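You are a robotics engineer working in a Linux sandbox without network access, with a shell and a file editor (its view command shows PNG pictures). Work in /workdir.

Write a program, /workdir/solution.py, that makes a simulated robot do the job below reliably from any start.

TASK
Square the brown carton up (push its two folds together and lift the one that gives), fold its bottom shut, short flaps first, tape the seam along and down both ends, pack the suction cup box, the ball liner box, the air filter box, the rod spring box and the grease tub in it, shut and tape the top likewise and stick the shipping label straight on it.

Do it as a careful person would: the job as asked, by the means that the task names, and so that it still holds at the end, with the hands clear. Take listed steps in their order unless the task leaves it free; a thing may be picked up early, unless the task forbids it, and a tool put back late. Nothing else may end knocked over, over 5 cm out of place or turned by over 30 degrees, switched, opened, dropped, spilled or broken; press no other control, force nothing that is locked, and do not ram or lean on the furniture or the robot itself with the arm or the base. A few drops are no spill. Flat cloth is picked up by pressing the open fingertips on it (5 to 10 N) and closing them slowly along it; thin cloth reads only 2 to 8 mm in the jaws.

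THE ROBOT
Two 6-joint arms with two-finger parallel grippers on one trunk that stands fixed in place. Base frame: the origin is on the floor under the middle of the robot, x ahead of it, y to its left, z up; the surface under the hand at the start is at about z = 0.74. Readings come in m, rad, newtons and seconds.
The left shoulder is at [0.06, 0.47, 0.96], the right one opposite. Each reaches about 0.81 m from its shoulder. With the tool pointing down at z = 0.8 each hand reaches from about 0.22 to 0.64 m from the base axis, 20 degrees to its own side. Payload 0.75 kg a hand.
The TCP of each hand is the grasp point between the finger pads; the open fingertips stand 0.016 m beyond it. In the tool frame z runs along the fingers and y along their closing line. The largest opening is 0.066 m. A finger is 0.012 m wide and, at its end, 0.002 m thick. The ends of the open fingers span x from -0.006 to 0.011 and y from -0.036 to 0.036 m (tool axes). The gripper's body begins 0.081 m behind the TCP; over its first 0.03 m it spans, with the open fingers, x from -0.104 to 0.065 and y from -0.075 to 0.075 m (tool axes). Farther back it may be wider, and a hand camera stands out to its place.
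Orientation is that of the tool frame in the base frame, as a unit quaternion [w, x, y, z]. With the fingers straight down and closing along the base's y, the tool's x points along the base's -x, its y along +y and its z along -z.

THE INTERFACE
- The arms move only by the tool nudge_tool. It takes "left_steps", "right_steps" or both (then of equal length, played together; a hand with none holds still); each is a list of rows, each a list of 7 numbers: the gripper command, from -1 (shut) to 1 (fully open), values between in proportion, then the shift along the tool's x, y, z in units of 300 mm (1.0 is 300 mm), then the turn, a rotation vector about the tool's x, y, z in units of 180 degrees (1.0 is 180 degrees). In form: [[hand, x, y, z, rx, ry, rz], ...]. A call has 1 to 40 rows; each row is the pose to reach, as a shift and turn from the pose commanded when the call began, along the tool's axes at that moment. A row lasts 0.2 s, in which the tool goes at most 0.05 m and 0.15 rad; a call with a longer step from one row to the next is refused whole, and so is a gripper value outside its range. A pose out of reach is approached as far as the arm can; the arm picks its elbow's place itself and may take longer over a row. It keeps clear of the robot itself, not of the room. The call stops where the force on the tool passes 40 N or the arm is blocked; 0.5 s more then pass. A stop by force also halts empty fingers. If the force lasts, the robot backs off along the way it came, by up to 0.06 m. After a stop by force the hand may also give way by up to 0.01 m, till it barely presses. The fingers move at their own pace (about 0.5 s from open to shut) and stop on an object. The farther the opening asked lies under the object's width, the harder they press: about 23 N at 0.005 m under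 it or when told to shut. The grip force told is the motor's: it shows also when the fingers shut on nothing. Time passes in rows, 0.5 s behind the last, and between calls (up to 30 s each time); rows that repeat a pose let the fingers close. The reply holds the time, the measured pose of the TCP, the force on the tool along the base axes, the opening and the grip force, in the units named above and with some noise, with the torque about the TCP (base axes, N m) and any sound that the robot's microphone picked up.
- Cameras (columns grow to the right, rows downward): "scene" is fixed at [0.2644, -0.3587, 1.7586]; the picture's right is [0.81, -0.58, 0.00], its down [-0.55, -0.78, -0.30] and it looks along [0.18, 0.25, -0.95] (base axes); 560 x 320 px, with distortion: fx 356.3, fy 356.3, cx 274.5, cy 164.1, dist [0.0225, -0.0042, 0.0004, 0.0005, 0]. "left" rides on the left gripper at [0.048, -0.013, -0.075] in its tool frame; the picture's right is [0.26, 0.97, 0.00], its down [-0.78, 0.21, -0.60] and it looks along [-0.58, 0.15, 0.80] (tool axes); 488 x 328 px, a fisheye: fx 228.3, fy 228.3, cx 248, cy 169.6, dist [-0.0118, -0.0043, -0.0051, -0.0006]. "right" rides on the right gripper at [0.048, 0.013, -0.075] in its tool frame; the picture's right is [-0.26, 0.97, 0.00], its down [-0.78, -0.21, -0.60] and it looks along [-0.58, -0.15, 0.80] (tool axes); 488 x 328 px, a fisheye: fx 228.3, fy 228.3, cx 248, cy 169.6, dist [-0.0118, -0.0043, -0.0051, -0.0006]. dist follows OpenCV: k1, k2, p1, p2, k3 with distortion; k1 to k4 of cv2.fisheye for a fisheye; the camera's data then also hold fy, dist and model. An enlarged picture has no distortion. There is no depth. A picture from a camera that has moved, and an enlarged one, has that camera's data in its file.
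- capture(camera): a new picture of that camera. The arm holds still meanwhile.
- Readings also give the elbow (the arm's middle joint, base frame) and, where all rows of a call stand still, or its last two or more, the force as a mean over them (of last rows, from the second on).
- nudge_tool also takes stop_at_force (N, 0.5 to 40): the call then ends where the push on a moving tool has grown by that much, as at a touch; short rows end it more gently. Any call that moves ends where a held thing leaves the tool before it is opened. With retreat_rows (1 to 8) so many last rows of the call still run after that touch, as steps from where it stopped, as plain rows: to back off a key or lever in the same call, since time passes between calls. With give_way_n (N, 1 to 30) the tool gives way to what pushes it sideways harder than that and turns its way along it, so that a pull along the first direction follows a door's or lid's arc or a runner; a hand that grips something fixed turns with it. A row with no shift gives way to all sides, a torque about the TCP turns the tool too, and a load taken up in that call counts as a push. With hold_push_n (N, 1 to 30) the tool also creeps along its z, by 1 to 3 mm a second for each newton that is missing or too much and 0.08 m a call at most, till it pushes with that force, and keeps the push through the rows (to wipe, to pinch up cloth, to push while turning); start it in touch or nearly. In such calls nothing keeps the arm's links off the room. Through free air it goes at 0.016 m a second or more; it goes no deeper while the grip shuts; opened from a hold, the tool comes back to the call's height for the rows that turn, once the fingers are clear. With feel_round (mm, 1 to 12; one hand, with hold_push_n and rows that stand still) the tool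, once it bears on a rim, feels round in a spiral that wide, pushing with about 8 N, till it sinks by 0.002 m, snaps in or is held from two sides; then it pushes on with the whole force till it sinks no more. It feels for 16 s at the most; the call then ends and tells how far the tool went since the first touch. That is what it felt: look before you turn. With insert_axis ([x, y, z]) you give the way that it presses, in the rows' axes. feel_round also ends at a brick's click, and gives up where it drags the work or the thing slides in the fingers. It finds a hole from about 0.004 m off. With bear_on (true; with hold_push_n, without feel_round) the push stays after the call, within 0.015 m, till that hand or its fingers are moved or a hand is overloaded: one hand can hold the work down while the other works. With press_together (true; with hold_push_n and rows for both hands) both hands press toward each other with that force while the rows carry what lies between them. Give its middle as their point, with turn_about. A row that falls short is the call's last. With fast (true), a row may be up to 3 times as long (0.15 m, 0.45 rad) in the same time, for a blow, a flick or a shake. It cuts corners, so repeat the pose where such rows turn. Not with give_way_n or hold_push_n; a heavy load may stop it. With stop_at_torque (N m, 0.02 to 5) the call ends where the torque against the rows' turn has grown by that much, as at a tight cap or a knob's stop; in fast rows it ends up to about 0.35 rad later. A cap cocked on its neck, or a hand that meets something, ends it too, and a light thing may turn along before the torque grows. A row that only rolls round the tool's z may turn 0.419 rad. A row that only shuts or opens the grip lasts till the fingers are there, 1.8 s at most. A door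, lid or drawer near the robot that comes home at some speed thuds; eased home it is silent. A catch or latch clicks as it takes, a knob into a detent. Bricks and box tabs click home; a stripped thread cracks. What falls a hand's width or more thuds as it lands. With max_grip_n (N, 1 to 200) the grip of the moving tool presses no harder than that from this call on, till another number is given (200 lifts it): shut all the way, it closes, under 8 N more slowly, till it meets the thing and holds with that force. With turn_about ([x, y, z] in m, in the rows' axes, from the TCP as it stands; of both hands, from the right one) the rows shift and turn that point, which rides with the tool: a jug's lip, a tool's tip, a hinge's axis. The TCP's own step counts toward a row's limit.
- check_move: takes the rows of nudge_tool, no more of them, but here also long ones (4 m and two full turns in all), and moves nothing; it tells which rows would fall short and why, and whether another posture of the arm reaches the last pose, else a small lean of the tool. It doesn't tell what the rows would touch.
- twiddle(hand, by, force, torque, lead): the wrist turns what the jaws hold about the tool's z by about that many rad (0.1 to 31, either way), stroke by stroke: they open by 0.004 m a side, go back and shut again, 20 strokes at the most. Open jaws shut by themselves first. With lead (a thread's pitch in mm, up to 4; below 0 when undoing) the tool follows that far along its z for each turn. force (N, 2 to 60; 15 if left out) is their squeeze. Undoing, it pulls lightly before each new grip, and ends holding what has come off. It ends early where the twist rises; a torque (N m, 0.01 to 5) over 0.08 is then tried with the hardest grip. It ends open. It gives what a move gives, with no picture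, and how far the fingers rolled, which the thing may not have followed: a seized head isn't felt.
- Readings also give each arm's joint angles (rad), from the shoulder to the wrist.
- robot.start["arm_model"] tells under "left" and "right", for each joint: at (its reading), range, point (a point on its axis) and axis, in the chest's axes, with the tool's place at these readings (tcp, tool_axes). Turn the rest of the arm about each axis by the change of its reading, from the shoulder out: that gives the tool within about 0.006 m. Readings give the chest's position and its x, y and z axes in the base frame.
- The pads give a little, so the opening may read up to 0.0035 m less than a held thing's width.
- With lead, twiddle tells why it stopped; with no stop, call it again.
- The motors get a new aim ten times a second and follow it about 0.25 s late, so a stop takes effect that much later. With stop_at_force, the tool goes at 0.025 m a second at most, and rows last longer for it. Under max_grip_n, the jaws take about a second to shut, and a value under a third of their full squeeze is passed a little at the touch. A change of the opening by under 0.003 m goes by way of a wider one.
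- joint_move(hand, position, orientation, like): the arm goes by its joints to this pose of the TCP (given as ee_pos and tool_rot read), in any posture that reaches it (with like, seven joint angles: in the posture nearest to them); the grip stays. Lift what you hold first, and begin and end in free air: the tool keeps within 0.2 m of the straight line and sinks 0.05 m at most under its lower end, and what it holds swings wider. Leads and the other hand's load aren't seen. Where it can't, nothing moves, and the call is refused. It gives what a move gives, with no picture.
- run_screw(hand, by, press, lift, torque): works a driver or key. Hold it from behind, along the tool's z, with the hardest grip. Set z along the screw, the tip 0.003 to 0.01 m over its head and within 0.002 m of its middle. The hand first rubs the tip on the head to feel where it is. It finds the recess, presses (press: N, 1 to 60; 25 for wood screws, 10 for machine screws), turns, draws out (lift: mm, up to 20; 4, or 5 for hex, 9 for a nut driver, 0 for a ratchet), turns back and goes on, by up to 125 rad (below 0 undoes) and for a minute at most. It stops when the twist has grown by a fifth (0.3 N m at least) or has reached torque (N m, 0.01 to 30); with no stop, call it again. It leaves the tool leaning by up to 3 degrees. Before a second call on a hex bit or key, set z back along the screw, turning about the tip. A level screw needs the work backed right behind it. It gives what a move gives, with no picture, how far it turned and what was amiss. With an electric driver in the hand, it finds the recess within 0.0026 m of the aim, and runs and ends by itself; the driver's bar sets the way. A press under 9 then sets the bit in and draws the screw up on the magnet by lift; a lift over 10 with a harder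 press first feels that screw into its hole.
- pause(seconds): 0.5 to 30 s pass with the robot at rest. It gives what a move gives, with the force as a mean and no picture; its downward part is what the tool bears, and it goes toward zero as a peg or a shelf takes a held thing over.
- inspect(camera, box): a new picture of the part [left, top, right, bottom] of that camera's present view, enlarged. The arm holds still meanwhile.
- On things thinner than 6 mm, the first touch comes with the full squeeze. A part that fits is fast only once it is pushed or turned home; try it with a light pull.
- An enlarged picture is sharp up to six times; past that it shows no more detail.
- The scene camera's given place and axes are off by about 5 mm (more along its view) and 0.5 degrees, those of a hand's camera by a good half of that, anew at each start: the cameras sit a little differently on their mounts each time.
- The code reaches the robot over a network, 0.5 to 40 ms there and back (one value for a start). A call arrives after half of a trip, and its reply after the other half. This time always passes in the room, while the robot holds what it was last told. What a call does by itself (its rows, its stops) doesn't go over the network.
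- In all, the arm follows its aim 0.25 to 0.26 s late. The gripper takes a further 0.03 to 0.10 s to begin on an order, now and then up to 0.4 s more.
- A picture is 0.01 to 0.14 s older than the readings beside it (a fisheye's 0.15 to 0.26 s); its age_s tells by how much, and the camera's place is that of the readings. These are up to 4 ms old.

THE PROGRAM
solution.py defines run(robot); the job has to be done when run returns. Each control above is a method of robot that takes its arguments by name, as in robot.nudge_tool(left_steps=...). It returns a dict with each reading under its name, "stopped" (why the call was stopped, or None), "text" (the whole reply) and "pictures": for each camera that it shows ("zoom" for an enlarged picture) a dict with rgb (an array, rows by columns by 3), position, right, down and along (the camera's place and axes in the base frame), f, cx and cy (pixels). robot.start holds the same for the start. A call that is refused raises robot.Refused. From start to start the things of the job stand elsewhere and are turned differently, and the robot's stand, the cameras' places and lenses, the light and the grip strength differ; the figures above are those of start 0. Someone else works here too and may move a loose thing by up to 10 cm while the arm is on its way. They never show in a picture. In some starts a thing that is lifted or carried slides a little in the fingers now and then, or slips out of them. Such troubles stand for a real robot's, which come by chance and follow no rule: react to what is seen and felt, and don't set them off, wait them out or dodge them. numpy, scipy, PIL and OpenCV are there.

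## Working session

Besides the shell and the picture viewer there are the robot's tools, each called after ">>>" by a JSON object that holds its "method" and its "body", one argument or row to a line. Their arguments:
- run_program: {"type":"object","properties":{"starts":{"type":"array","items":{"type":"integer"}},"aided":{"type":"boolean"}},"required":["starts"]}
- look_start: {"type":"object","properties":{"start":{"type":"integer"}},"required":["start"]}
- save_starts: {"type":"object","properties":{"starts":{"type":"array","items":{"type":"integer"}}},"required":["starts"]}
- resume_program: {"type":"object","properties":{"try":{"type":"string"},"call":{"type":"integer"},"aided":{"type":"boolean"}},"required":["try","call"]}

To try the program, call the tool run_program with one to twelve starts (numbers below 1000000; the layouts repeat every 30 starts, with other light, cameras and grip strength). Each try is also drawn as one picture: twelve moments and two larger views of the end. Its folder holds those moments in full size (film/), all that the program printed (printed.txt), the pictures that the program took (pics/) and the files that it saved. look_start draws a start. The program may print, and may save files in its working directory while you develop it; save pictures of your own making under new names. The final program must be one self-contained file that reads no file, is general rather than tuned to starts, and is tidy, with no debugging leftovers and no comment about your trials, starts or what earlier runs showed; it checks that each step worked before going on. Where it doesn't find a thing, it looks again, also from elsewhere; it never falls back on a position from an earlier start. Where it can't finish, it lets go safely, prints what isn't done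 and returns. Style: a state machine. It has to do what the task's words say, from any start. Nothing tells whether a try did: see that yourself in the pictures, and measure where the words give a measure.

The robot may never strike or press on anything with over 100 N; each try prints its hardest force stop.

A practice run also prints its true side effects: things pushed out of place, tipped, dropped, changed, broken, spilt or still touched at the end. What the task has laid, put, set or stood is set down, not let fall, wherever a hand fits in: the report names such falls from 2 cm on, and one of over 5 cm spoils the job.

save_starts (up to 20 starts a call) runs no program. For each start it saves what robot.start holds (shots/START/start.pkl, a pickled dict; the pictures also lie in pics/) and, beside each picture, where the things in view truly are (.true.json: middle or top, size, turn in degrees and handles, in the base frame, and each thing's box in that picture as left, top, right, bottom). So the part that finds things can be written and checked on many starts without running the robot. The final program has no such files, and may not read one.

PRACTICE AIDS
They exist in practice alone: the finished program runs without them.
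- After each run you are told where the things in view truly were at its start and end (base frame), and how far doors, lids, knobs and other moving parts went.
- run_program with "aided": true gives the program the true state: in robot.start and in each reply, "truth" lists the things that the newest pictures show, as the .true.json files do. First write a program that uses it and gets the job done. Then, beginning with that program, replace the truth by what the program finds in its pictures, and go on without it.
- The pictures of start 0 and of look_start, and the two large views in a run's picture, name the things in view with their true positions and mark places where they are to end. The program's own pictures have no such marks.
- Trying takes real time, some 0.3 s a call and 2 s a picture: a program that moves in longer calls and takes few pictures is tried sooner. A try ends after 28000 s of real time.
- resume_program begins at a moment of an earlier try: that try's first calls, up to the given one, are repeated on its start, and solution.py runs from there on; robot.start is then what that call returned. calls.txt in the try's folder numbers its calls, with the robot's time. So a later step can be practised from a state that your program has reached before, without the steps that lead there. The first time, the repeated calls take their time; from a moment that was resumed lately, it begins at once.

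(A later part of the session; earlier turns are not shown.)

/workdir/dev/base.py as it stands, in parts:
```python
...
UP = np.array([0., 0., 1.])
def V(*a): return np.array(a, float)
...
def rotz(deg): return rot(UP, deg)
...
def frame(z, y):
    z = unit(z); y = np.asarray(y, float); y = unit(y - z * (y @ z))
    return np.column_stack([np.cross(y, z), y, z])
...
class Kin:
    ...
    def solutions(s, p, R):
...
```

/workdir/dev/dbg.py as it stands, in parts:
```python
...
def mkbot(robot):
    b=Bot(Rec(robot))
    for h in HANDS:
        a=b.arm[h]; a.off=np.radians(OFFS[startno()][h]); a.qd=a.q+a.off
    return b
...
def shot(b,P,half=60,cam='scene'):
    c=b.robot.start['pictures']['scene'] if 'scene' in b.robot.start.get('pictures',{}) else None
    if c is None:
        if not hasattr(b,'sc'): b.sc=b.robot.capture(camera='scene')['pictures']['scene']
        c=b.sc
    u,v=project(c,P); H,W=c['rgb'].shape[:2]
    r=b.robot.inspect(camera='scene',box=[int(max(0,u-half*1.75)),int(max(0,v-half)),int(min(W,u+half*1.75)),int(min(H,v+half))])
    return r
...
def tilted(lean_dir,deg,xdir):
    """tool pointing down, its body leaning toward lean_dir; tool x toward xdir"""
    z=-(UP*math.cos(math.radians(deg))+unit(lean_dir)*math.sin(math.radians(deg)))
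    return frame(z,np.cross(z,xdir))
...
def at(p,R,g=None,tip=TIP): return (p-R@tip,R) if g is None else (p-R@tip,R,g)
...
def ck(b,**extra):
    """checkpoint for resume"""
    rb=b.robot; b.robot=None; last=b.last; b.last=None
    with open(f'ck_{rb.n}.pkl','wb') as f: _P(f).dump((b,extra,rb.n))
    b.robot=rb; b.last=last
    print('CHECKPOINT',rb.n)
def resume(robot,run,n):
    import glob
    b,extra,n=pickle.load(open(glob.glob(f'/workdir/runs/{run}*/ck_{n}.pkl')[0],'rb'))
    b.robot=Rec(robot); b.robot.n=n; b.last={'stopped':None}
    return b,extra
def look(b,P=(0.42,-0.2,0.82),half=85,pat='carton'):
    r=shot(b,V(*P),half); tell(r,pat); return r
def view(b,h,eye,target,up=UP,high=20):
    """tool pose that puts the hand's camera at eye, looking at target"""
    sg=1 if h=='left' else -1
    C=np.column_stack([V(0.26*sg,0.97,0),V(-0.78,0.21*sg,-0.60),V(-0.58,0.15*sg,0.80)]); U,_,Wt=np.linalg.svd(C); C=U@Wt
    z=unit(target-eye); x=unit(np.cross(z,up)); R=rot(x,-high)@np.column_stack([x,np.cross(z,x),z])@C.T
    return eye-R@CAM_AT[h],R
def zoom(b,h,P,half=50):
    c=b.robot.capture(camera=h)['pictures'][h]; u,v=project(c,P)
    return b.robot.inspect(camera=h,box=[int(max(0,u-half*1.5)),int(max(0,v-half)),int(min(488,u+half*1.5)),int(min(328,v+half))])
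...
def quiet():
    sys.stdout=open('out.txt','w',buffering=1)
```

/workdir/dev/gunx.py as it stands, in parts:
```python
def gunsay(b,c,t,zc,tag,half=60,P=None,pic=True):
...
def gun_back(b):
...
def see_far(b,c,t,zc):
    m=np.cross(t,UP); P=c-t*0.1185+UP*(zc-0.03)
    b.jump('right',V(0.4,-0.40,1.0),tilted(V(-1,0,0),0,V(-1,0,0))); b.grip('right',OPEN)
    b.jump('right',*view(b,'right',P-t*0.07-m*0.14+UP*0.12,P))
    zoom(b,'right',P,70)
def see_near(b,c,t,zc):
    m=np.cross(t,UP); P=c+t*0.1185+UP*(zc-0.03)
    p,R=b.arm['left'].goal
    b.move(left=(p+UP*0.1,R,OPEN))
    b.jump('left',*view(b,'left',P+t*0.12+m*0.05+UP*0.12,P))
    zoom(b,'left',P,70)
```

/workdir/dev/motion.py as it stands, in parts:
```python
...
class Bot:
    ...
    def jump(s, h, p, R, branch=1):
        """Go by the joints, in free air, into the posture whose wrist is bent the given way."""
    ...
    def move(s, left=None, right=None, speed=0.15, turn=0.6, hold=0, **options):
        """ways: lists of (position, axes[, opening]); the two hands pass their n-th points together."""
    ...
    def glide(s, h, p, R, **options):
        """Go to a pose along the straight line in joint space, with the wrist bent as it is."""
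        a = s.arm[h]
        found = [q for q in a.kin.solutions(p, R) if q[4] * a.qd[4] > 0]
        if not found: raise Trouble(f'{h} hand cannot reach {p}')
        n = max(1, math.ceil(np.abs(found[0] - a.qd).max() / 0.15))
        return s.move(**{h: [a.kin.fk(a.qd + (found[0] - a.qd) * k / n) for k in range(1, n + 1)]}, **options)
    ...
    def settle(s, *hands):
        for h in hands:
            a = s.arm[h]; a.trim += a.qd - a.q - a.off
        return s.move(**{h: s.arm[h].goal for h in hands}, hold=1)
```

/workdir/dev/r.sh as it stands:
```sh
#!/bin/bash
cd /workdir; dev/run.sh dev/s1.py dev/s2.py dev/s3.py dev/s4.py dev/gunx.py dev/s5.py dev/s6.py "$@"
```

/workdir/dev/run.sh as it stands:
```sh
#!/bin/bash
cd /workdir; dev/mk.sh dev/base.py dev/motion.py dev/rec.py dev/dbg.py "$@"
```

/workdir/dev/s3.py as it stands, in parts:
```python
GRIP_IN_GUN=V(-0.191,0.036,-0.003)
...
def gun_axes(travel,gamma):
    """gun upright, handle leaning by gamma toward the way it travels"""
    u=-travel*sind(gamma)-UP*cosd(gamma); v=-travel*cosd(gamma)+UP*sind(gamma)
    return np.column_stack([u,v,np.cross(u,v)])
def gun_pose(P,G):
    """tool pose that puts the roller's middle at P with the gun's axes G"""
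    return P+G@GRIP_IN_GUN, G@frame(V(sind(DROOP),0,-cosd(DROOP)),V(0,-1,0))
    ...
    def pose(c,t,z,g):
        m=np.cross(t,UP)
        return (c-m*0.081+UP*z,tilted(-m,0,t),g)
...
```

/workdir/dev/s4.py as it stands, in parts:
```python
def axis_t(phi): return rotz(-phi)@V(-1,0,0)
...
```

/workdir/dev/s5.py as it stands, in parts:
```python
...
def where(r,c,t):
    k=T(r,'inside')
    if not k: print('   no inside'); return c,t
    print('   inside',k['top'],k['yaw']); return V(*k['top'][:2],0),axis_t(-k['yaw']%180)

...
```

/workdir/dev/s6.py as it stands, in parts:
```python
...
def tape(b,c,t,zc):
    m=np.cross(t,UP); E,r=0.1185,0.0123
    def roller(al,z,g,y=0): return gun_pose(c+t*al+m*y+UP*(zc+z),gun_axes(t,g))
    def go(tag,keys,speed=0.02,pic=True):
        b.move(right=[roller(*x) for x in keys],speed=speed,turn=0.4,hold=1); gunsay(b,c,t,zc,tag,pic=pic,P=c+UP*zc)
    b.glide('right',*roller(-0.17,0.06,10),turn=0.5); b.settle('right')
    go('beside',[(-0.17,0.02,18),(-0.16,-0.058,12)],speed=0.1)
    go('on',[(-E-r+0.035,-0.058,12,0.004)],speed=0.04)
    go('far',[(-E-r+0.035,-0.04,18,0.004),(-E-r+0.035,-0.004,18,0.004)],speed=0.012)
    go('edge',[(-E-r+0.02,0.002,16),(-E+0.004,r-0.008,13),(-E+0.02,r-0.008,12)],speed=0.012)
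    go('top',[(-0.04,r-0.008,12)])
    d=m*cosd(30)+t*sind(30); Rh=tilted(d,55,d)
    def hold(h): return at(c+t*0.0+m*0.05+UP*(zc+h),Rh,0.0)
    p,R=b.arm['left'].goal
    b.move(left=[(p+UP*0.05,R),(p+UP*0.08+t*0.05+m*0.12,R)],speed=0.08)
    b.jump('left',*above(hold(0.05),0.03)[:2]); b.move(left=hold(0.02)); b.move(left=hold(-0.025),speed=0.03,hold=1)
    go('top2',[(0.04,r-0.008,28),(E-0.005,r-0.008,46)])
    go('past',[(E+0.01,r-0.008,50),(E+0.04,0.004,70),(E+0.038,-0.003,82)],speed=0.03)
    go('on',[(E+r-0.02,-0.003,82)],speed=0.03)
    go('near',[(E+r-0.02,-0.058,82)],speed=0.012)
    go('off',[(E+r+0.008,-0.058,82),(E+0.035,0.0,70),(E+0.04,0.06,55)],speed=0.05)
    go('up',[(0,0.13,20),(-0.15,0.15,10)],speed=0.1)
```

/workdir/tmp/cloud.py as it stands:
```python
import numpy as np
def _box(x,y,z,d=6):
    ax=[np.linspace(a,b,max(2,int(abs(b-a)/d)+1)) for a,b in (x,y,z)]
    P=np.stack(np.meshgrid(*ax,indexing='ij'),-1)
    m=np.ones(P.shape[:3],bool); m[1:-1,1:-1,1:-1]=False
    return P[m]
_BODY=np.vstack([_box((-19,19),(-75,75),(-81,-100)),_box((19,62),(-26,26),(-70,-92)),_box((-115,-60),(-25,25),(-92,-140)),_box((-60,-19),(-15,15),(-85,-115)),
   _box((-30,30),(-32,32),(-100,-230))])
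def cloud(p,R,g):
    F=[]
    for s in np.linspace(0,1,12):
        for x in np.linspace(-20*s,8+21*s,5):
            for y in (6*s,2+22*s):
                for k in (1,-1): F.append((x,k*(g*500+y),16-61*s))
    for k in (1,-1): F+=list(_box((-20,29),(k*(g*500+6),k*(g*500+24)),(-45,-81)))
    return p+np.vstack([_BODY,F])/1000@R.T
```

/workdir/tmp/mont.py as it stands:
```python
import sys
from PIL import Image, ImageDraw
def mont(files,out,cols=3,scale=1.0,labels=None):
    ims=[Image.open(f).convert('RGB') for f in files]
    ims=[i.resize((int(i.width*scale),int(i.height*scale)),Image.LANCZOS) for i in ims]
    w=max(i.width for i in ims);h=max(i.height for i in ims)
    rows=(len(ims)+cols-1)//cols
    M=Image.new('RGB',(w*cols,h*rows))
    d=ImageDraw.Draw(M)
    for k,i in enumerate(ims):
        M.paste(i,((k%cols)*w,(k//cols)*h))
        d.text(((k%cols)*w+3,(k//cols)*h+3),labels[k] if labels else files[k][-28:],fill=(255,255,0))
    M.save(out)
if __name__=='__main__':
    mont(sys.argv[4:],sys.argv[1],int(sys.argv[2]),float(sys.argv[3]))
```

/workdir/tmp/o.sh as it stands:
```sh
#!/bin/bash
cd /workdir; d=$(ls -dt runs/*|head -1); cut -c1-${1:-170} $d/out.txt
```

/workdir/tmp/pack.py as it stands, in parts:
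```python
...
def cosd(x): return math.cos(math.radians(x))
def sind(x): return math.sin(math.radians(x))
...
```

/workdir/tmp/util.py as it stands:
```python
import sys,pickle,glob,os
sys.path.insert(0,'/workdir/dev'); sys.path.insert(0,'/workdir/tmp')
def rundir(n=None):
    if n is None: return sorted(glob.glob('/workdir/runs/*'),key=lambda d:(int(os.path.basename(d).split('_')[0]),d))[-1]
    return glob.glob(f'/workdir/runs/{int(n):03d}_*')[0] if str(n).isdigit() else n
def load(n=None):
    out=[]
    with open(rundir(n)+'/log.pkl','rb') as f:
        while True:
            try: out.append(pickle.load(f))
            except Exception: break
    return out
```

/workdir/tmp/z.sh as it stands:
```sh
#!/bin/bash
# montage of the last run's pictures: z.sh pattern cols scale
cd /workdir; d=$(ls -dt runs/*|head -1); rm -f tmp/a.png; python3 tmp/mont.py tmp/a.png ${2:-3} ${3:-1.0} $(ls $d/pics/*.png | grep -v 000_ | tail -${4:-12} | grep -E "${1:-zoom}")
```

```bash
cd /workdir; tmp/o.sh 190 | grep -vE "^ *$|^\["; tmp/z.sh zoom 6 0.45 36
```

```text
#462 pinch r p [ 0.359 -0.179  0.905] err [-0.9 -0.6 -2.2] [-0.2  0.2 -0.1] F [-0. -0.  1.] w 0.0025 
#463 turned r p [ 0.363 -0.178  0.907] err [-1.3 -0.5 -2.3] [-0.2  0.1 -0.3] F [-4. -5. -1.] w 0.0025 
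    c [0.456, -0.045, 0.792] y-35.0 t90; c back top flap -0; c back wall 88; c front top flap -16; c right top flap 63
   inside [0.41, -0.112, 0.748] -35.0
#472 wedge l p [0.377 0.03  0.904] err [-0.7 -0.1  0.3] [-0.1 -0.   0.2] F [-4.  4.  2.] w 0.04 
#472 wedge r p [ 0.399 -0.088  0.838] err [-3.9  4.2  4.4] [ 0.5 -0.4  0.6] F [-0.  0.  5.] w 0.0655 
#473 pinch l p [0.376 0.026 0.906] err [-2.1 -3.6  1.7] [-0.3  0.1 -0.4] F [-3.  3.  2.] w 0.0025 
#474 left l p [ 0.336 -0.029  0.886] err [-4.4 -6.5  7.2] [-1.2 -0.1 -0.9] F [-1.  3.  4.] w 0.0025 
    c back top flap -0; c front top flap 50; c left top flap 94; c right top flap 97
#477 out l p [ 0.341 -0.027  0.884] err [ 1.  -3.   7.9] [-1.2 -0.4  0.2] F [0. 1. 3.] w 0.0025 
#477 out r p [ 0.447 -0.124  0.937] err [-1.7  0.2 -2.9] [-0.1  0.2  0.1] F [ 0.  0. -2.] w 0.0655 
    c back top flap -5; c front top flap 53; c left top flap 86; c right top flap 89
#479 78 l p [ 0.334 -0.035  0.861] err [-0.4 -2.9  6.4] [-1.  -0.3 -0.3] F [-1.  4.  4.] w 0.0025 
#479 78 r p [ 0.453 -0.112  0.955] err [ 0.4 -0.9  1.1] [ 0.1  0.  -0.3] F [-6. -5. -2.] w 0.0 
    c back top flap -5; c front top flap 76; c left top flap 88; c right top flap 89
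#482 onto l p [ 0.334 -0.034  0.859] err [-0.3 -2.7  4.8] [-0.6 -0.4 -0.4] F [-0.  2.  2.] w 0.0024 
#482 onto r p [ 0.455 -0.11   0.874] err [2.4 0.6 7.3] [ 0.6 -0.8 -0.3] F [ 0. -2.  7.] w 0.0 
    c back top flap -5; c front top flap 78; c left top flap 89; c right top flap 89
#485 let go l p [ 0.291 -0.017  0.86 ] err [ 6.  -2.2 -1.2] [ 0.1 -0.4  0.2] F [ 1. -6. -4.] w 0.0124 
#485 let go r p [ 0.455 -0.11   0.873] err [2.5 0.7 6.5] [ 0.7 -0.8 -0.3] F [ 1. -0.  6.] w 0.0 
    c back top flap -5; c front top flap 78; c left top flap 89; c right top flap 89
#487 flat l p [ 0.291 -0.017  0.861] err [ 6.  -2.  -1.1] [ 0.1 -0.4  0.2] F [ 1. -5. -4.] w 0.0124 
#487 flat r p [ 0.454 -0.11   0.86 ] err [2.  0.4 8. ] [ 0.6 -0.7 -0.3] F [ 1. -1.  7.] w 0.0 
    c back top flap -5; c front top flap 90; c left top flap 90; c right top flap 90
#491 pinch2 l p [ 0.279 -0.119  0.907] err [ 4.1 -2.8  1.1] [-0.3 -0.2  0.1] F [-1.  6.  1.] w 0.0025 
#491 pinch2 r p [ 0.454 -0.11   0.859] err [2.  0.5 7.7] [ 0.6 -0.8 -0.3] F [-0. -1.  9.] w 0.0 
#492 right72 l p [ 0.304 -0.077  0.867] err [-3.4 -7.   6. ] [-0.2 -1.1 -1.1] F [ 0. -7.  2.] w 0.0026 
#492 right72 r p [ 0.452 -0.106  0.86 ] err [0.1 4.6 7.8] [ 1. -1.  0.] F [0. 1. 7.] w 0.0 
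    c back top flap 70; c front top flap 90; c left top flap 90; c right top flap 90
#494 up l p [ 0.304 -0.076  0.866] err [-3.5 -6.3  5.4] [-0.4 -1.1 -1.1] F [-2. -3.  4.] w 0.0025 
#494 up r p [ 0.436 -0.133  0.898] err [-0.3  0.6 -1.1] [ 0.1 -0.   0.2] F [0. 1. 2.] w 0.066 
    c back top flap 71; c front top flap 44; c left top flap 89; c right top flap 88
#496 both l p [ 0.306 -0.073  0.861] err [-1.5 -3.7  0.6] [-0.3  0.2 -0.6] F [-1. -2. -0.] w 0.0032 
#496 both r p [ 0.439 -0.13   0.882] err [ 2.7  3.6 13.9] [ 1.1 -1.1 -0. ] F [-2. -1. 15.] w 0.066 
    c back top flap 76; c front top flap 53; c left top flap 89; c right top flap 89
#499 let go l p [ 0.282 -0.03   0.864] err [ 6.6 -1.8 -1.3] [ 0.2 -0.1 -0.1] F [ 2. -4. -4.] w 0.0122 
#499 let go r p [ 0.439 -0.129  0.877] err [2.9 4.6 9.3] [ 1.3 -1.  -0.1] F [0. 1. 8.] w 0.0657 
    c back top flap 81; c front top flap 57; c left top flap 90; c right top flap 89
#501 flat l p [ 0.282 -0.03   0.864] err [ 6.4 -1.6 -1. ] [ 0.2 -0.1 -0.1] F [ 2. -4. -4.] w 0.0122 
#501 flat r p [ 0.44  -0.128  0.866] err [ 4.1  5.8 22.3] [ 1.6 -1.6 -0.1] F [-3. -2. 25.] w 0.066 
    c back top flap 90; c front top flap 68; c left top flap 90; c right top flap 90
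CHECKPOINT 502
#506 straddle l p [ 0.349 -0.075  0.866] err [ 1.  -6.7 23. ] [-1.7 -1.6 -0.4] F [-4.  6. 16.] w 0.066 
#506 straddle r p [ 0.44  -0.128  0.866] err [ 4.2  5.5 22.1] [ 1.7 -1.7 -0.1] F [-3. -3. 23.] w 0.066 
    c back top flap 90; c front top flap 90; c left top flap 90; c right top flap 90
#508 held l p [ 0.349 -0.076  0.867] err [ 1.  -7.2 23.2] [-1.8 -1.7 -0.6] F [-4.  6. 16.] w 0.066 
#508 held r p [ 0.352 -0.253  0.964] err [ 1.7  4.  -0.1] [ 0.1 -0.2 -0.1] F [ 4.  4. -0.] w 0.066 
    c [0.468, -0.059, 0.792] y-42.0 t90; c back bottom flap 90; c back top flap 90; c back wall 88; c front bottom flap 90; c front top flap 90; c left bottom flap 90; c left top flap 90; c 
CHECKPOINT 511
#516 at r p [ 0.39  -0.512  0.767] err [-2.   0.9 -2. ] [0.1 0.6 0. ] F [-2.  2.  2.] w 0.05 
#517 grip r p [ 0.39  -0.513  0.767] err [-2.1 -0.  -2.2] [-0.1  0.6  0.2] F [-1.  1.  2.] w 0.0217 
#518 arc r p [ 0.509 -0.494  0.921] err [-3.2 -1.7 -6.1] [-0.3  1.   0. ] F [-6. -1. -4.] w 0.0217 
#519 up r p [ 0.42  -0.462  1.093] err [-0.4 -2.3 -7.1] [-0.6  1.1 -0.5] F [ 1.  1. -7.] w 0.0217 
    c [0.489, -0.088, 0.792] y-47.0 t90; c back bottom flap 90; c back top flap 89; c back wall 88; c front top flap 90; c left bottom flap 90; c left top flap 90; c left wall 92
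   inside [0.429, -0.144, 0.748] -47.0
CHECKPOINT 520
#523 beside r p [ 0.537 -0.254  0.984] err [-0.2  2.   0.2] [-0.1  0.   0.3] F [ 0.  1. -1.] w 0.0217 
     roller [-159.    1.  -58.] T [0.05 0.2  0.04] carton [0.43, -0.144, 0.748] -47.0 gun in tool [ 0.04  -0.016  0.042] -4.0 100 []
#525 on r p [ 0.509 -0.222  0.982] err [ 12.3 -16.4  -2. ] [-0.8 -0.5 -1.7] F [10.  0. -6.] w 0.022 
     roller [-119.    1.  -60.] T [-0.5  -0.44 -0.3 ] carton [0.43, -0.144, 0.748] -47.0 gun in tool [ 0.042 -0.018  0.042] -14.0 100 []
#527 far r p [ 0.49  -0.204  1.031] err [  7.5 -12.6  -6.2] [-1.6 -0.  -1. ] F [ 3. -2. -9.] w 0.0221 
     roller [-114.   -3.  -10.] T [-0.44 -0.54 -0.14] carton [0.43, -0.144, 0.748] -47.0 gun in tool [ 0.041 -0.019  0.042] -25.0 99 []
#529 edge r p [ 0.504 -0.221  1.046] err [  8.7 -10.1  -1.1] [-1.1 -0.9 -0.7] F [ 8. -1. -4.] w 0.022 
     roller [-117.   -1.    3.] T [-0.28 -0.39 -0.02] carton [0.43, -0.144, 0.748] -47.0 gun in tool [ 0.042 -0.018  0.042] -15.0 100 []
#531 top r p [ 0.459 -0.167  1.06 ] err [ 3.5  0.5 13.4] [ 1.  -1.9 -0.1] F [5. 2. 3.] w 0.0219 
     roller [-44.  10.  18.] T [ 0.06 -0.21  0.03] carton [0.43, -0.144, 0.748] -47.0 gun in tool [ 0.042 -0.019  0.043] -6.0 102 []
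```

View /workdir/tmp/a.png

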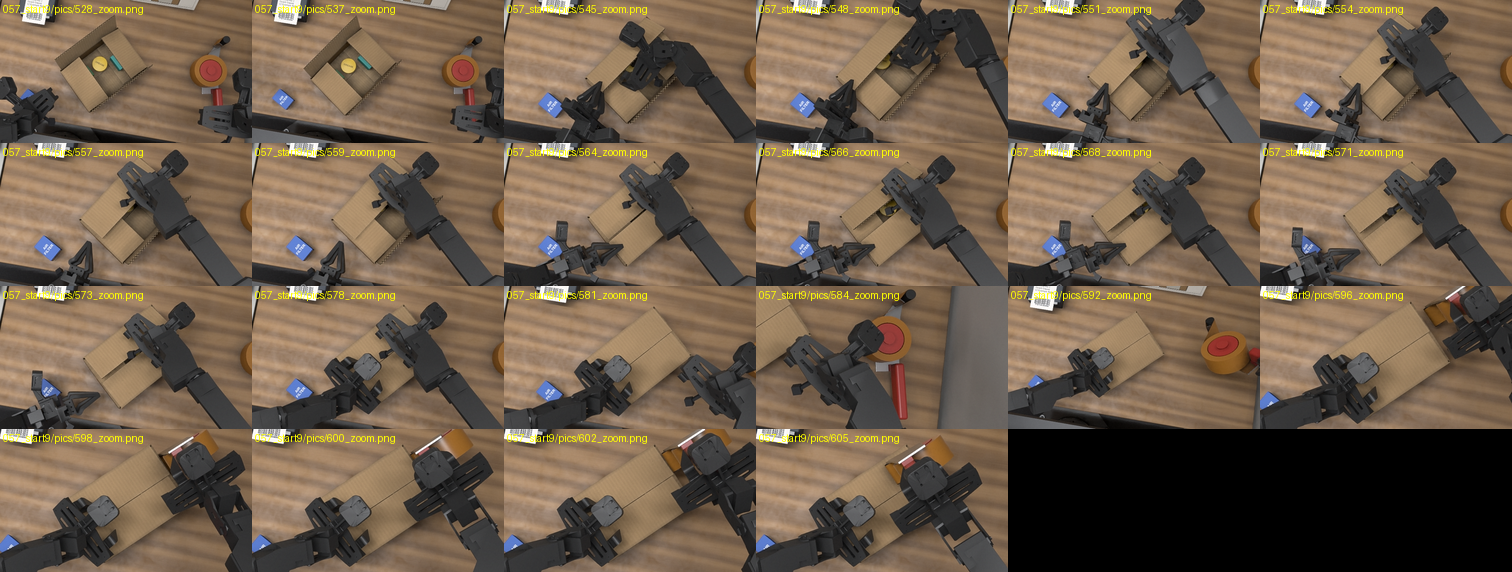

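```bash
cd /workdir; grep -A1 -E "^#" runs/052_start9/out.txt | grep -vE "^--" | cut -c1-150 | grep -E "gun in tool|heard" | head -20; echo; grep -E "gun in tool|heard" runs/042_start9/printed.txt | cut -c1-190; grep -E "gun|grip|at r" runs/040_start9/printed.txt | cut -c1-220; python3 - <<'EOF'
import sys; sys.path[:0]=['tmp','dev']
from util import load
for run in (42,57):
  L=load(run)
  for i,(n,k,r) in enumerate(L):
    h=[l for l in r.get('text','').split('\n') if 'heard' in l]
    if h: print(run,i,n,h)
EOF
grep "^\[{" runs/057_start9/out.txt
```

```text
     roller [-123.   -3.  -67.] T [-0.46 -0.34 -0.04] carton [0.407, -0.112, 0.916] -40.0 gun in tool [ 0.04  -0.019  0.031] -41.0 90 []
     roller [-120.   -4.  -34.] T [-0.31 -0.62  0.1 ] ['heard: rip']
     roller [-119.   -4.  -20.] T [-0.35 -0.66  0.09] ['heard: rip']
     roller [-148.   -1.   -4.] T [ 0.16  0.01 -0.07] carton [0.406, -0.112, 0.916] -40.0 gun in tool [ 0.04  -0.017  0.033] -33.0 92 []
     roller [-179.   -1.  109.] T [0.12 0.03 0.04] ['heard: snap']
     roller [160.   0.  -9.] T [ 0.21  0.4  -0.1 ] carton [0.406, -0.112, 0.916] -40.0 gun in tool [ 0.042 -0.019  0.034] -38.0 91 []
     roller [133.   0. -11.] T [ 0.23  0.46 -0.23] ['heard: rip']
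     roller [133.   1. -32.] T [ 0.25  0.45 -0.19] ['heard: rip']
     roller [148.   1. -71.] T [0.3  0.23 0.09] carton [0.406, -0.112, 0.916] -40.0 gun in tool [ 0.043 -0.018  0.033] -38.0 91 []
     roller [129.  -0. -12.] T [ 0.33  0.55 -0.28] ['heard: rip']
     roller [129.   0. -25.] T [ 0.25  0.54 -0.28] ['heard: rip']
     roller [129.   1. -40.] T [ 0.27  0.49 -0.23] ['heard: rip']
     roller [147.   2. -71.] T [0.29 0.21 0.14] carton [0.409, -0.115, 0.916] -39.0 gun in tool [ 0.043 -0.017  0.032] -39.0 91 []
     roller [-150.   -1.   98.] T [ 0.13 -0.01 -0.09] ['heard: snap']

   carton [0.406, -0.111, 0.916] -40.0 [] roller [-128.   -3.  -43.] gun in tool [ 0.039 -0.017  0.031] -38.0 90 [0.868, 1.189] T [-0.13 -0.04  0.04]
   carton [0.406, -0.111, 0.916] -40.0 [] roller [-128.   -4.   -8.] gun in tool [ 0.039 -0.016  0.03 ] -41.0 90 [0.903, 1.224] T [ 0.03 -0.22  0.02]
   carton [0.406, -0.111, 0.916] -40.0 [] roller [-122.   -3.    4.] gun in tool [ 0.039 -0.017  0.031] -36.0 91 [0.914, 1.238] T [-0.19 -0.16  0.13]
   carton [0.406, -0.111, 0.916] -40.0 [] roller [-43.   3.  11.] gun in tool [ 0.039 -0.018  0.03 ] -36.0 91 [0.921, 1.248] T [-0.08  0.2   0.03]
   carton [0.406, -0.111, 0.916] -40.0 [] roller [-43.   3.  11.] gun in tool [ 0.04  -0.018  0.03 ] -36.0 91 [0.921, 1.248] T [-0.06  0.13  0.03]
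   carton [0.406, -0.111, 0.916] -40.0 [] roller [-42.   3.  12.] gun in tool [ 0.04  -0.017  0.03 ] -36.0 91 [0.921, 1.248] T [ 0.05  0.02 -0.02]
   carton [0.406, -0.111, 0.916] -40.0 [] roller [38.  3. 10.] gun in tool [ 0.041 -0.019  0.03 ] -38.0 91 [0.919, 1.249] T [-0.06  0.04  0.06]
   carton [0.406, -0.111, 0.916] -40.0 [] roller [112.   3.   8.] gun in tool [ 0.041 -0.019  0.03 ] -39.0 91 [0.918, 1.221] T [-0.04  0.01  0.07]
#103 at r p [ 0.391 -0.512  0.768] err [-0.9  1.1 -1. ] [0.2 0.1 0.3] F [-0. -0.  2.] w 0.0497 
#104 grip r p [ 0.392 -0.512  0.768] err [-0.3  0.5 -0.9] [-0.  -0.   0.4] F [-0.  0.  3.] w 0.0217 
   gun [('red tape gun', [0.433, -0.421, 1.064], 50.0, 41, [0.941, 1.188])] in tool [ 0.041 -0.017  0.029] T [-0.2   0.05 -0.04]
   gun [('red tape gun', [0.558, -0.231, 1.133], -62.0, 86, [0.97, 1.296]), ('red tape gun', [0.558, -0.231, 1.133], -62.0, 86, [0.97, 1.296])] in tool [ 0.038 -0.017  0.031] T [ 0.07  0.18 -0.01]
   gun [('red tape gun', [0.553, -0.229, 1.037], -67.0, 86, [0.875, 1.199]), ('red tape gun', [0.553, -0.229, 1.037], -67.0, 86, [0.875, 1.199])] in tool [ 0.039 -0.016  0.03 ] T [0.08 0.18 0.09]
42 7 nudge_tool ['heard: rip, rip']
42 18 nudge_tool ['heard: rip, rip, rip, rip']
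42 21 nudge_tool ['heard: rip, rip, rip, rip']
```

```bash
cd /workdir
ls runs/040_start9/pics | tail -22; python3 tmp/mont.py tmp/a.png 3 1.0 $(ls runs/040_start9/pics/*.png | grep -v 000_ | tail -9)
```

```text
128_zoom.json
128_zoom.png
139_zoom.json
139_zoom.png
142_zoom.json
142_zoom.png
143_left.json
143_left.png
144_right.json
144_right.png
145_zoom.json
145_zoom.png
149_zoom.json
149_zoom.png
150_left.json
150_left.png
```

View /workdir/tmp/a.png

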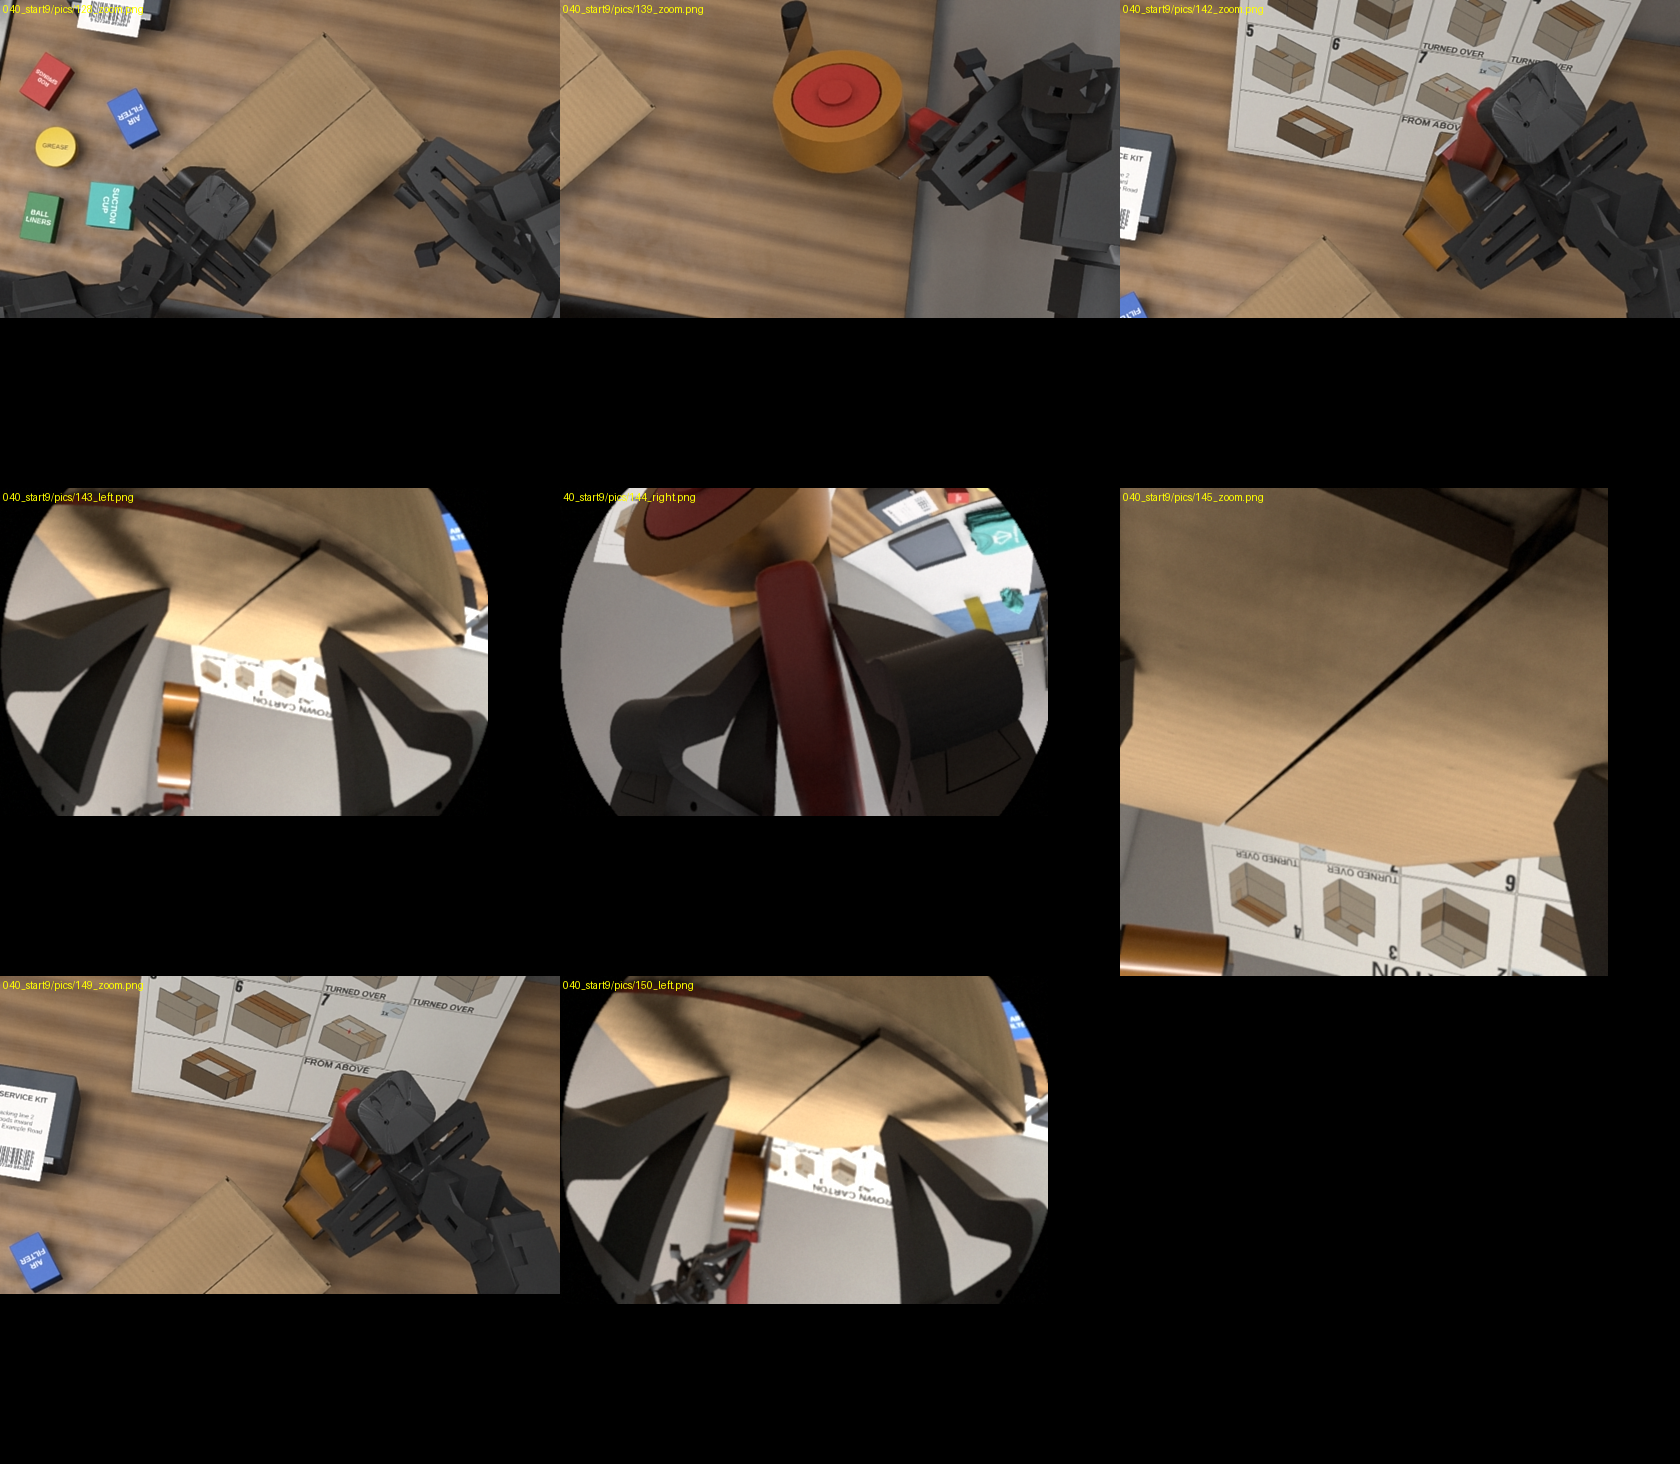

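```bash
cd /workdir; cat > dev/e18.py <<'EOF'
def run(robot):
    quiet(); b=mkbot(robot)
    P=V(0.57,0.14,0.80)
    b.jump('right',V(0.3,-0.40,1.05),tilted(V(-1,0,0),0,V(-1,0,0)))
    b.jump('left',V(0.3,0.3,1.0),tilted(V(-1,1,0),10,V(-1,1,0)))
    r=shot(b,P,30); print([t for t in r['truth'] if 'label' in t['name']])
    for eye in (V(0.50,0.33,0.90),V(0.40,0.22,0.89)):
        try:
            b.jump('left',*view(b,'left',eye,P)); r=zoom(b,'left',P,80); print([t for t in r['truth'] if 'label' in t['name']])
        except Trouble as e: print(e)
    shot(b,V(0.7,-0.2,0.85),50)
EOF
dev/r.sh dev/e18.py
```

```text
built
```

>>> {"method": "run_program", "body": {
  "starts": [9],
  "aided": true
}}

```text
start 9: the program ran to its end; ended at 8 s after 9 calls; force stops 1, the hardest at 53 N; side effects: stand pile was pushed out of place; stand pile is still touched; picture: runs/058_start9/film.png
truly, at the start (base frame, m): suction cup box middle [0.324, 0.103, 0.76], turned -176.0 degrees; brown carton inside top [0.365, -0.095, 0.823], turned -90.0 degrees; ball liner box middle [0.295, 0.19, 0.755], turned -90.0 degrees; air filter box middle [0.44, 0.096, 0.76], turned 127.0 degrees; rod spring box middle [0.471, 0.218, 0.754], turned 67.0 degrees; grease tub middle [0.386, 0.185, 0.759], turned -86.0 degrees; shipping label middle [0.59, 0.14, 0.815], turned -90.0 degrees; brown carton front bottom flap middle [0.319, -0.095, 0.742], turned to 0.0 degrees (shut 90.0, open 0.0); brown carton left bottom flap middle [0.323, -0.06, 0.748], turned to 0.0 degrees (shut 90.0, open 0.0); brown carton back bottom flap middle [0.319, -0.255, 0.751], turned to 0.0 degrees (shut 90.0, open 0.0); brown carton left wall middle [0.41, -0.06, 0.748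], turned to 2.0 degrees (shut 90.0, open 0.0); brown carton back wall middle [0.41, -0.255, 0.751], turned to 178.0 degrees (shut 90.0, open 0.0); brown carton left top flap middle [0.497, -0.06, 0.748], turned to 0.0 degrees (shut 90.0, open 0.0); brown carton front top flap middle [0.501, -0.095, 0.742], turned to 0.0 degrees (shut 90.0, open 0.0); brown carton back top flap middle [0.501, -0.255, 0.751], turned to 0.0 degrees (shut 90.0, open 0.0); folded teal t-shirt middle [0.386, 0.41, 0.791], turned -90.0 degrees
truly, at the end (base frame, m): brown carton middle [0.41, -0.095, 0.742], turned -90.0 degrees; suction cup box middle [0.324, 0.103, 0.76], turned -176.0 degrees; brown carton inside top [0.365, -0.095, 0.823], turned -90.0 degrees; ball liner box middle [0.295, 0.19, 0.755], turned -90.0 degrees; air filter box middle [0.44, 0.096, 0.76], turned 127.0 degrees; rod spring box middle [0.471, 0.218, 0.754], turned 67.0 degrees; grease tub middle [0.386, 0.185, 0.759], turned -86.0 degrees; shipping label middle [0.59, 0.14, 0.815], turned -90.0 degrees; folded teal t-shirt middle [0.333, 0.45, 0.746], turned -103.0 degrees; folded teal t-shirt middle [0.325, 0.453, 0.764], turned -106.0 degrees; folded teal t-shirt middle [0.326, 0.466, 0.786], turned -108.0 degrees; label feeder middle [0.616, 0.14, 0.777], turned -90.0 degrees; brown carton left bottom flap middle [0.323, -0.06, 0.748], turned to 0.0 degrees (shut 90.0, open 0.0); red tape gun middle [0.434, -0.486, 0.769], turned 10.0 degrees; brown carton back bottom flap middle [0.319, -0.255, 0.751], turned to 0.0 degrees (shut 90.0, open 0.0); brown carton left wall middle [0.41, -0.06, 0.748], turned to 2.0 degrees (shut 90.0, open 0.0)
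truly, parts that move: brown carton front bottom flap turns from 90 (shut) to 0 (open) degrees: 0 at the start, 0 to 0 on the way, 0 at the end; brown carton left bottom flap turns from 90 (shut) to 0 (open) degrees: 0 at the start, 0 to 0 on the way, 0 at the end; brown carton back bottom flap turns from 90 (shut) to 0 (open) degrees: 0 at the start, 0 to 0 on the way, 0 at the end; brown carton left wall turns from 90 (shut) to 0 (open) degrees: 2 at the start, 2 to 2 on the way, 2 at the end; brown carton back wall turns from 90 (shut) to 0 (open) degrees: 178 at the start, 178 to 178 on the way, 178 at the end; brown carton left top flap turns from 90 (shut) to 0 (open) degrees: 0 at the start, 0 to 0 on the way, 0 at the end; brown carton front top flap turns from 90 (shut) to 0 (open) degrees: 0 at the start, 0 to 0 on the way, 0 at the end; brown carton back top flap turns from 90 (shut) to 0 (open) degrees: 0 at the start, 0 to 0 on the way, 0 at the end
```

```bash
cd /workdir; tmp/o.sh 600; tmp/z.sh zoom 2 1.0 8
```

```text
[{'name': 'shipping label', 'centre': [0.59, 0.14, 0.815], 'size': [0.076, 0.114, 0.0], 'yaw': -90.0, 'tilt': 0, 'foot_top_z': [0.814, 0.816]}, {'name': 'label feeder', 'centre': [0.616, 0.14, 0.777], 'size': [0.12, 0.118, 0.075], 'yaw': -90.0, 'tilt': 0, 'foot_top_z': [0.74, 0.815]}]
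[{'name': 'shipping label', 'centre': [0.59, 0.14, 0.815], 'size': [0.076, 0.114, 0.0], 'yaw': -90.0, 'tilt': 0, 'foot_top_z': [0.814, 0.816]}, {'name': 'label feeder', 'centre': [0.616, 0.14, 0.777], 'size': [0.12, 0.118, 0.075], 'yaw': -90.0, 'tilt': 0, 'foot_top_z': [0.74, 0.815]}]
stopped (left hand): the force on the tool passed its limit at 53 N (the readings are from after the stop); the commanded pose is now the measured one
```

View /workdir/tmp/a.png

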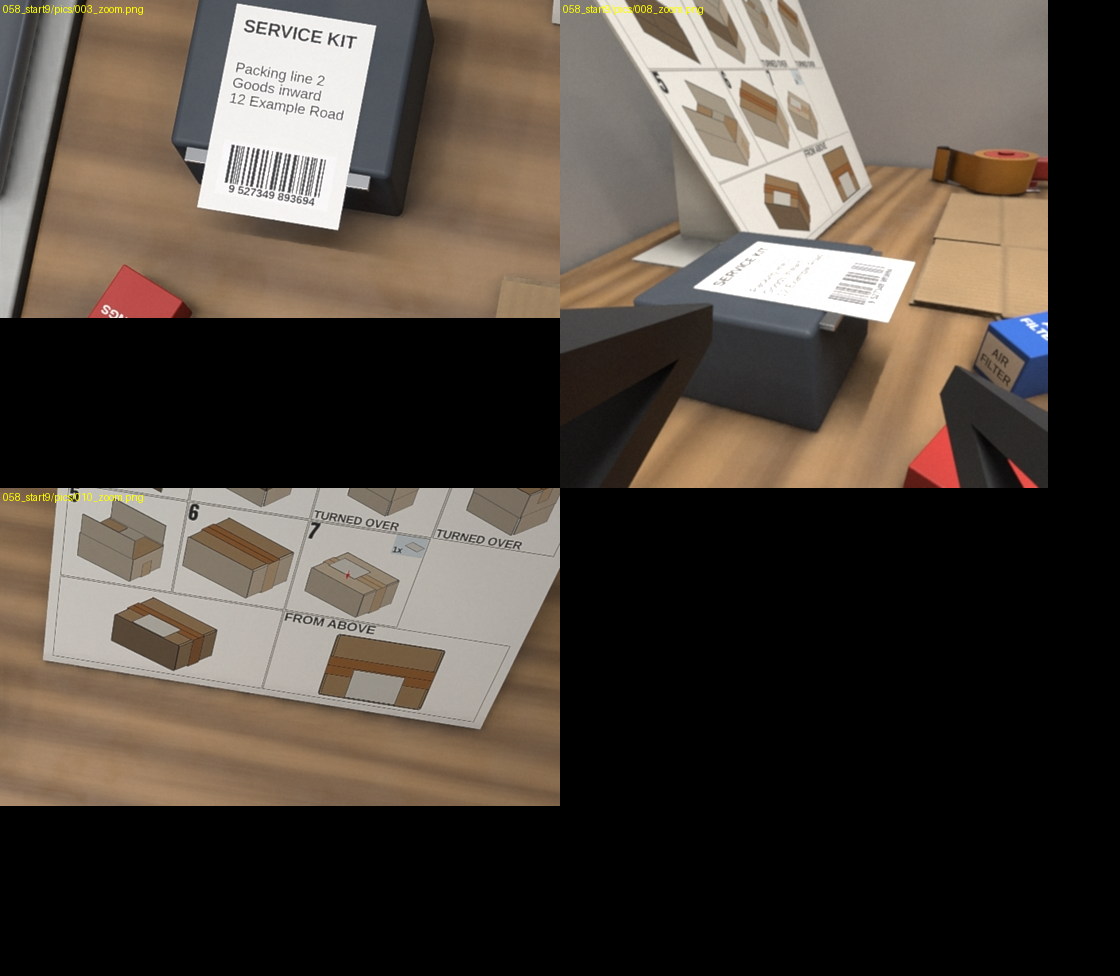

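```bash
cd /workdir
cat > dev/e19.py <<'EOF'
def run(robot):
    global DROOP,GRIP_IN_GUN
    quiet(); b,x=resume(robot,'057',520); c,t=x['c'],x['t']; zc=0.848
    # drag back under the pressing hand
    p,R=b.arm['left'].goal; c1,t1=V(0.405,-0.11,0),axis_t(35); ang=12
    b.move(left=[(c+(c1-c)*f+rotz(ang*f)@(p-c),rotz(ang*f)@R) for f in np.linspace(0,1.15,6)],speed=0.03,hold=1); c,t=where(look(b),c,t)
    DROOP=41; b.glide('right',*gun_pose(c-t*0.17+UP*(zc+0.06),gun_axes(t,10))); b.settle('right')
    for d in (50,):
        DROOP=d; GRIP_IN_GUN=V(-0.200,0.036,-0.002)
        b.move(right=gun_pose(c-t*0.17+UP*(zc+0.06),gun_axes(t,10))); b.settle('right'); gunsay(b,c,t,zc,'hover'); b.robot.capture(camera='right'); b.robot.capture(camera='left')
    tape(b,c,t,zc); see_near(b,c,t,zc); gun_back(b); see_far(b,c,t,zc)
    b.jump('right',V(0.3,-0.40,1.05),tilted(V(-1,0,0),0,V(-1,0,0))); b.jump('left',V(0.3,0.3,1.0),tilted(V(-1,1,0),10,V(-1,1,0)))
    c,t=where(look(b),c,t); ck(b,c=c,t=t)
    P=V(0.533,0.14,0.815); d=V(1,0,0)
    z=d*cosd(25)-UP*sind(25); R=frame(z,-UP)
    print([q.round(2) for q in b.arm['left'].kin.solutions(*at(P,R))])
EOF
dev/r.sh dev/e19.py; python3 tmp/dry.py 2>&1| cut -c1-150 | tail -12
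```

```text
built
    G['run'](Fake())
    ~~~~~~~~^^^^^^^^
  File "solution.py", line 726, in run
    tape(b,c,t,zc); see_near(b,c,t,zc); gun_back(b); see_far(b,c,t,zc)
    ~~~~^^^^^^^^^^
  File "solution.py", line 709, in tape
    b.jump('left',*above(hold(0.05),0.03)[:2]); b.move(left=hold(0.02)); b.move(left=hold(-0.025),speed=0.03,hold=1)
    ~~~~~~^^^^^^^^^^^^^^^^^^^^^^^^^^^^^^^^^^^^
  File "solution.py", line 169, in jump
    if not found: raise Trouble(f'{h} hand cannot reach {p}')
                  ^^^^^^^^^^^^^^^^^^^^^^^^^^^^^^^^^^^^^^^^^^^
<run_path>.Trouble: left hand cannot reach [ 0.4687 -0.0996  0.9405]
```

```bash
cd /workdir; sed -i 's/hold=1); c,t=where(look(b),c,t)/hold=1); c,t=where(look(b),c1,t1)/' dev/e19.py; sed -i 's/d=m\*cosd(30)+t\*sind(30); Rh=tilted(d,55,d)/d=m*cosd(40)+t*sind(40); Rh=tilted(d,55,d)/' dev/s6.py; dev/r.sh dev/e19.py; python3 tmp/dry.py 2>&1| cut -c1-150 | tail -9
```

```text
built
top L [ 1.23  0.72  1.36 -0.65  0.69  1.17] R [ 0.75  0.06  1.68 -0.04  0.68 -0.27] zmin [0.818 1.038] gap 0.086
top2 L [ 0.79  0.84  1.33  1.34  0.56 -1.74] R [ 1.59  0.38  1.5  -1.07  1.21  0.71] zmin [0.82  0.998] gap 0.157
past L [ 0.79  0.84  1.33  1.34  0.56 -1.74] R [ 1.82  1.05  0.96 -1.41  1.67  0.55] zmin [0.82  0.841] gap 0.223
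on L [ 0.79  0.84  1.33  1.34  0.56 -1.74] R [ 1.76  0.93  1.22 -1.43  1.6   0.67] zmin [0.82  0.841] gap 0.181
near L [ 0.79  0.84  1.33  1.34  0.56 -1.74] R [ 1.76  1.05  1.18 -1.43  1.58  0.75] zmin [0.82  0.786] gap 0.18
off L [ 0.79  0.84  1.33  1.34  0.56 -1.74] R [ 1.72  0.56  1.15 -1.12  1.48  0.54] zmin [0.82  1.019] gap 0.223
up L [ 0.79  0.84  1.33  1.34  0.56 -1.74] R [ 0.46  0.29  0.86  0.2   1.3  -0.55] zmin [0.82  1.184] gap 0.26
   no inside
[array([ 0.87,  0.73,  1.75, -1.86,  0.8 , -2.27]), array([ 0.87,  0.73,  1.75,  1.28, -0.8 ,  0.87])]
```

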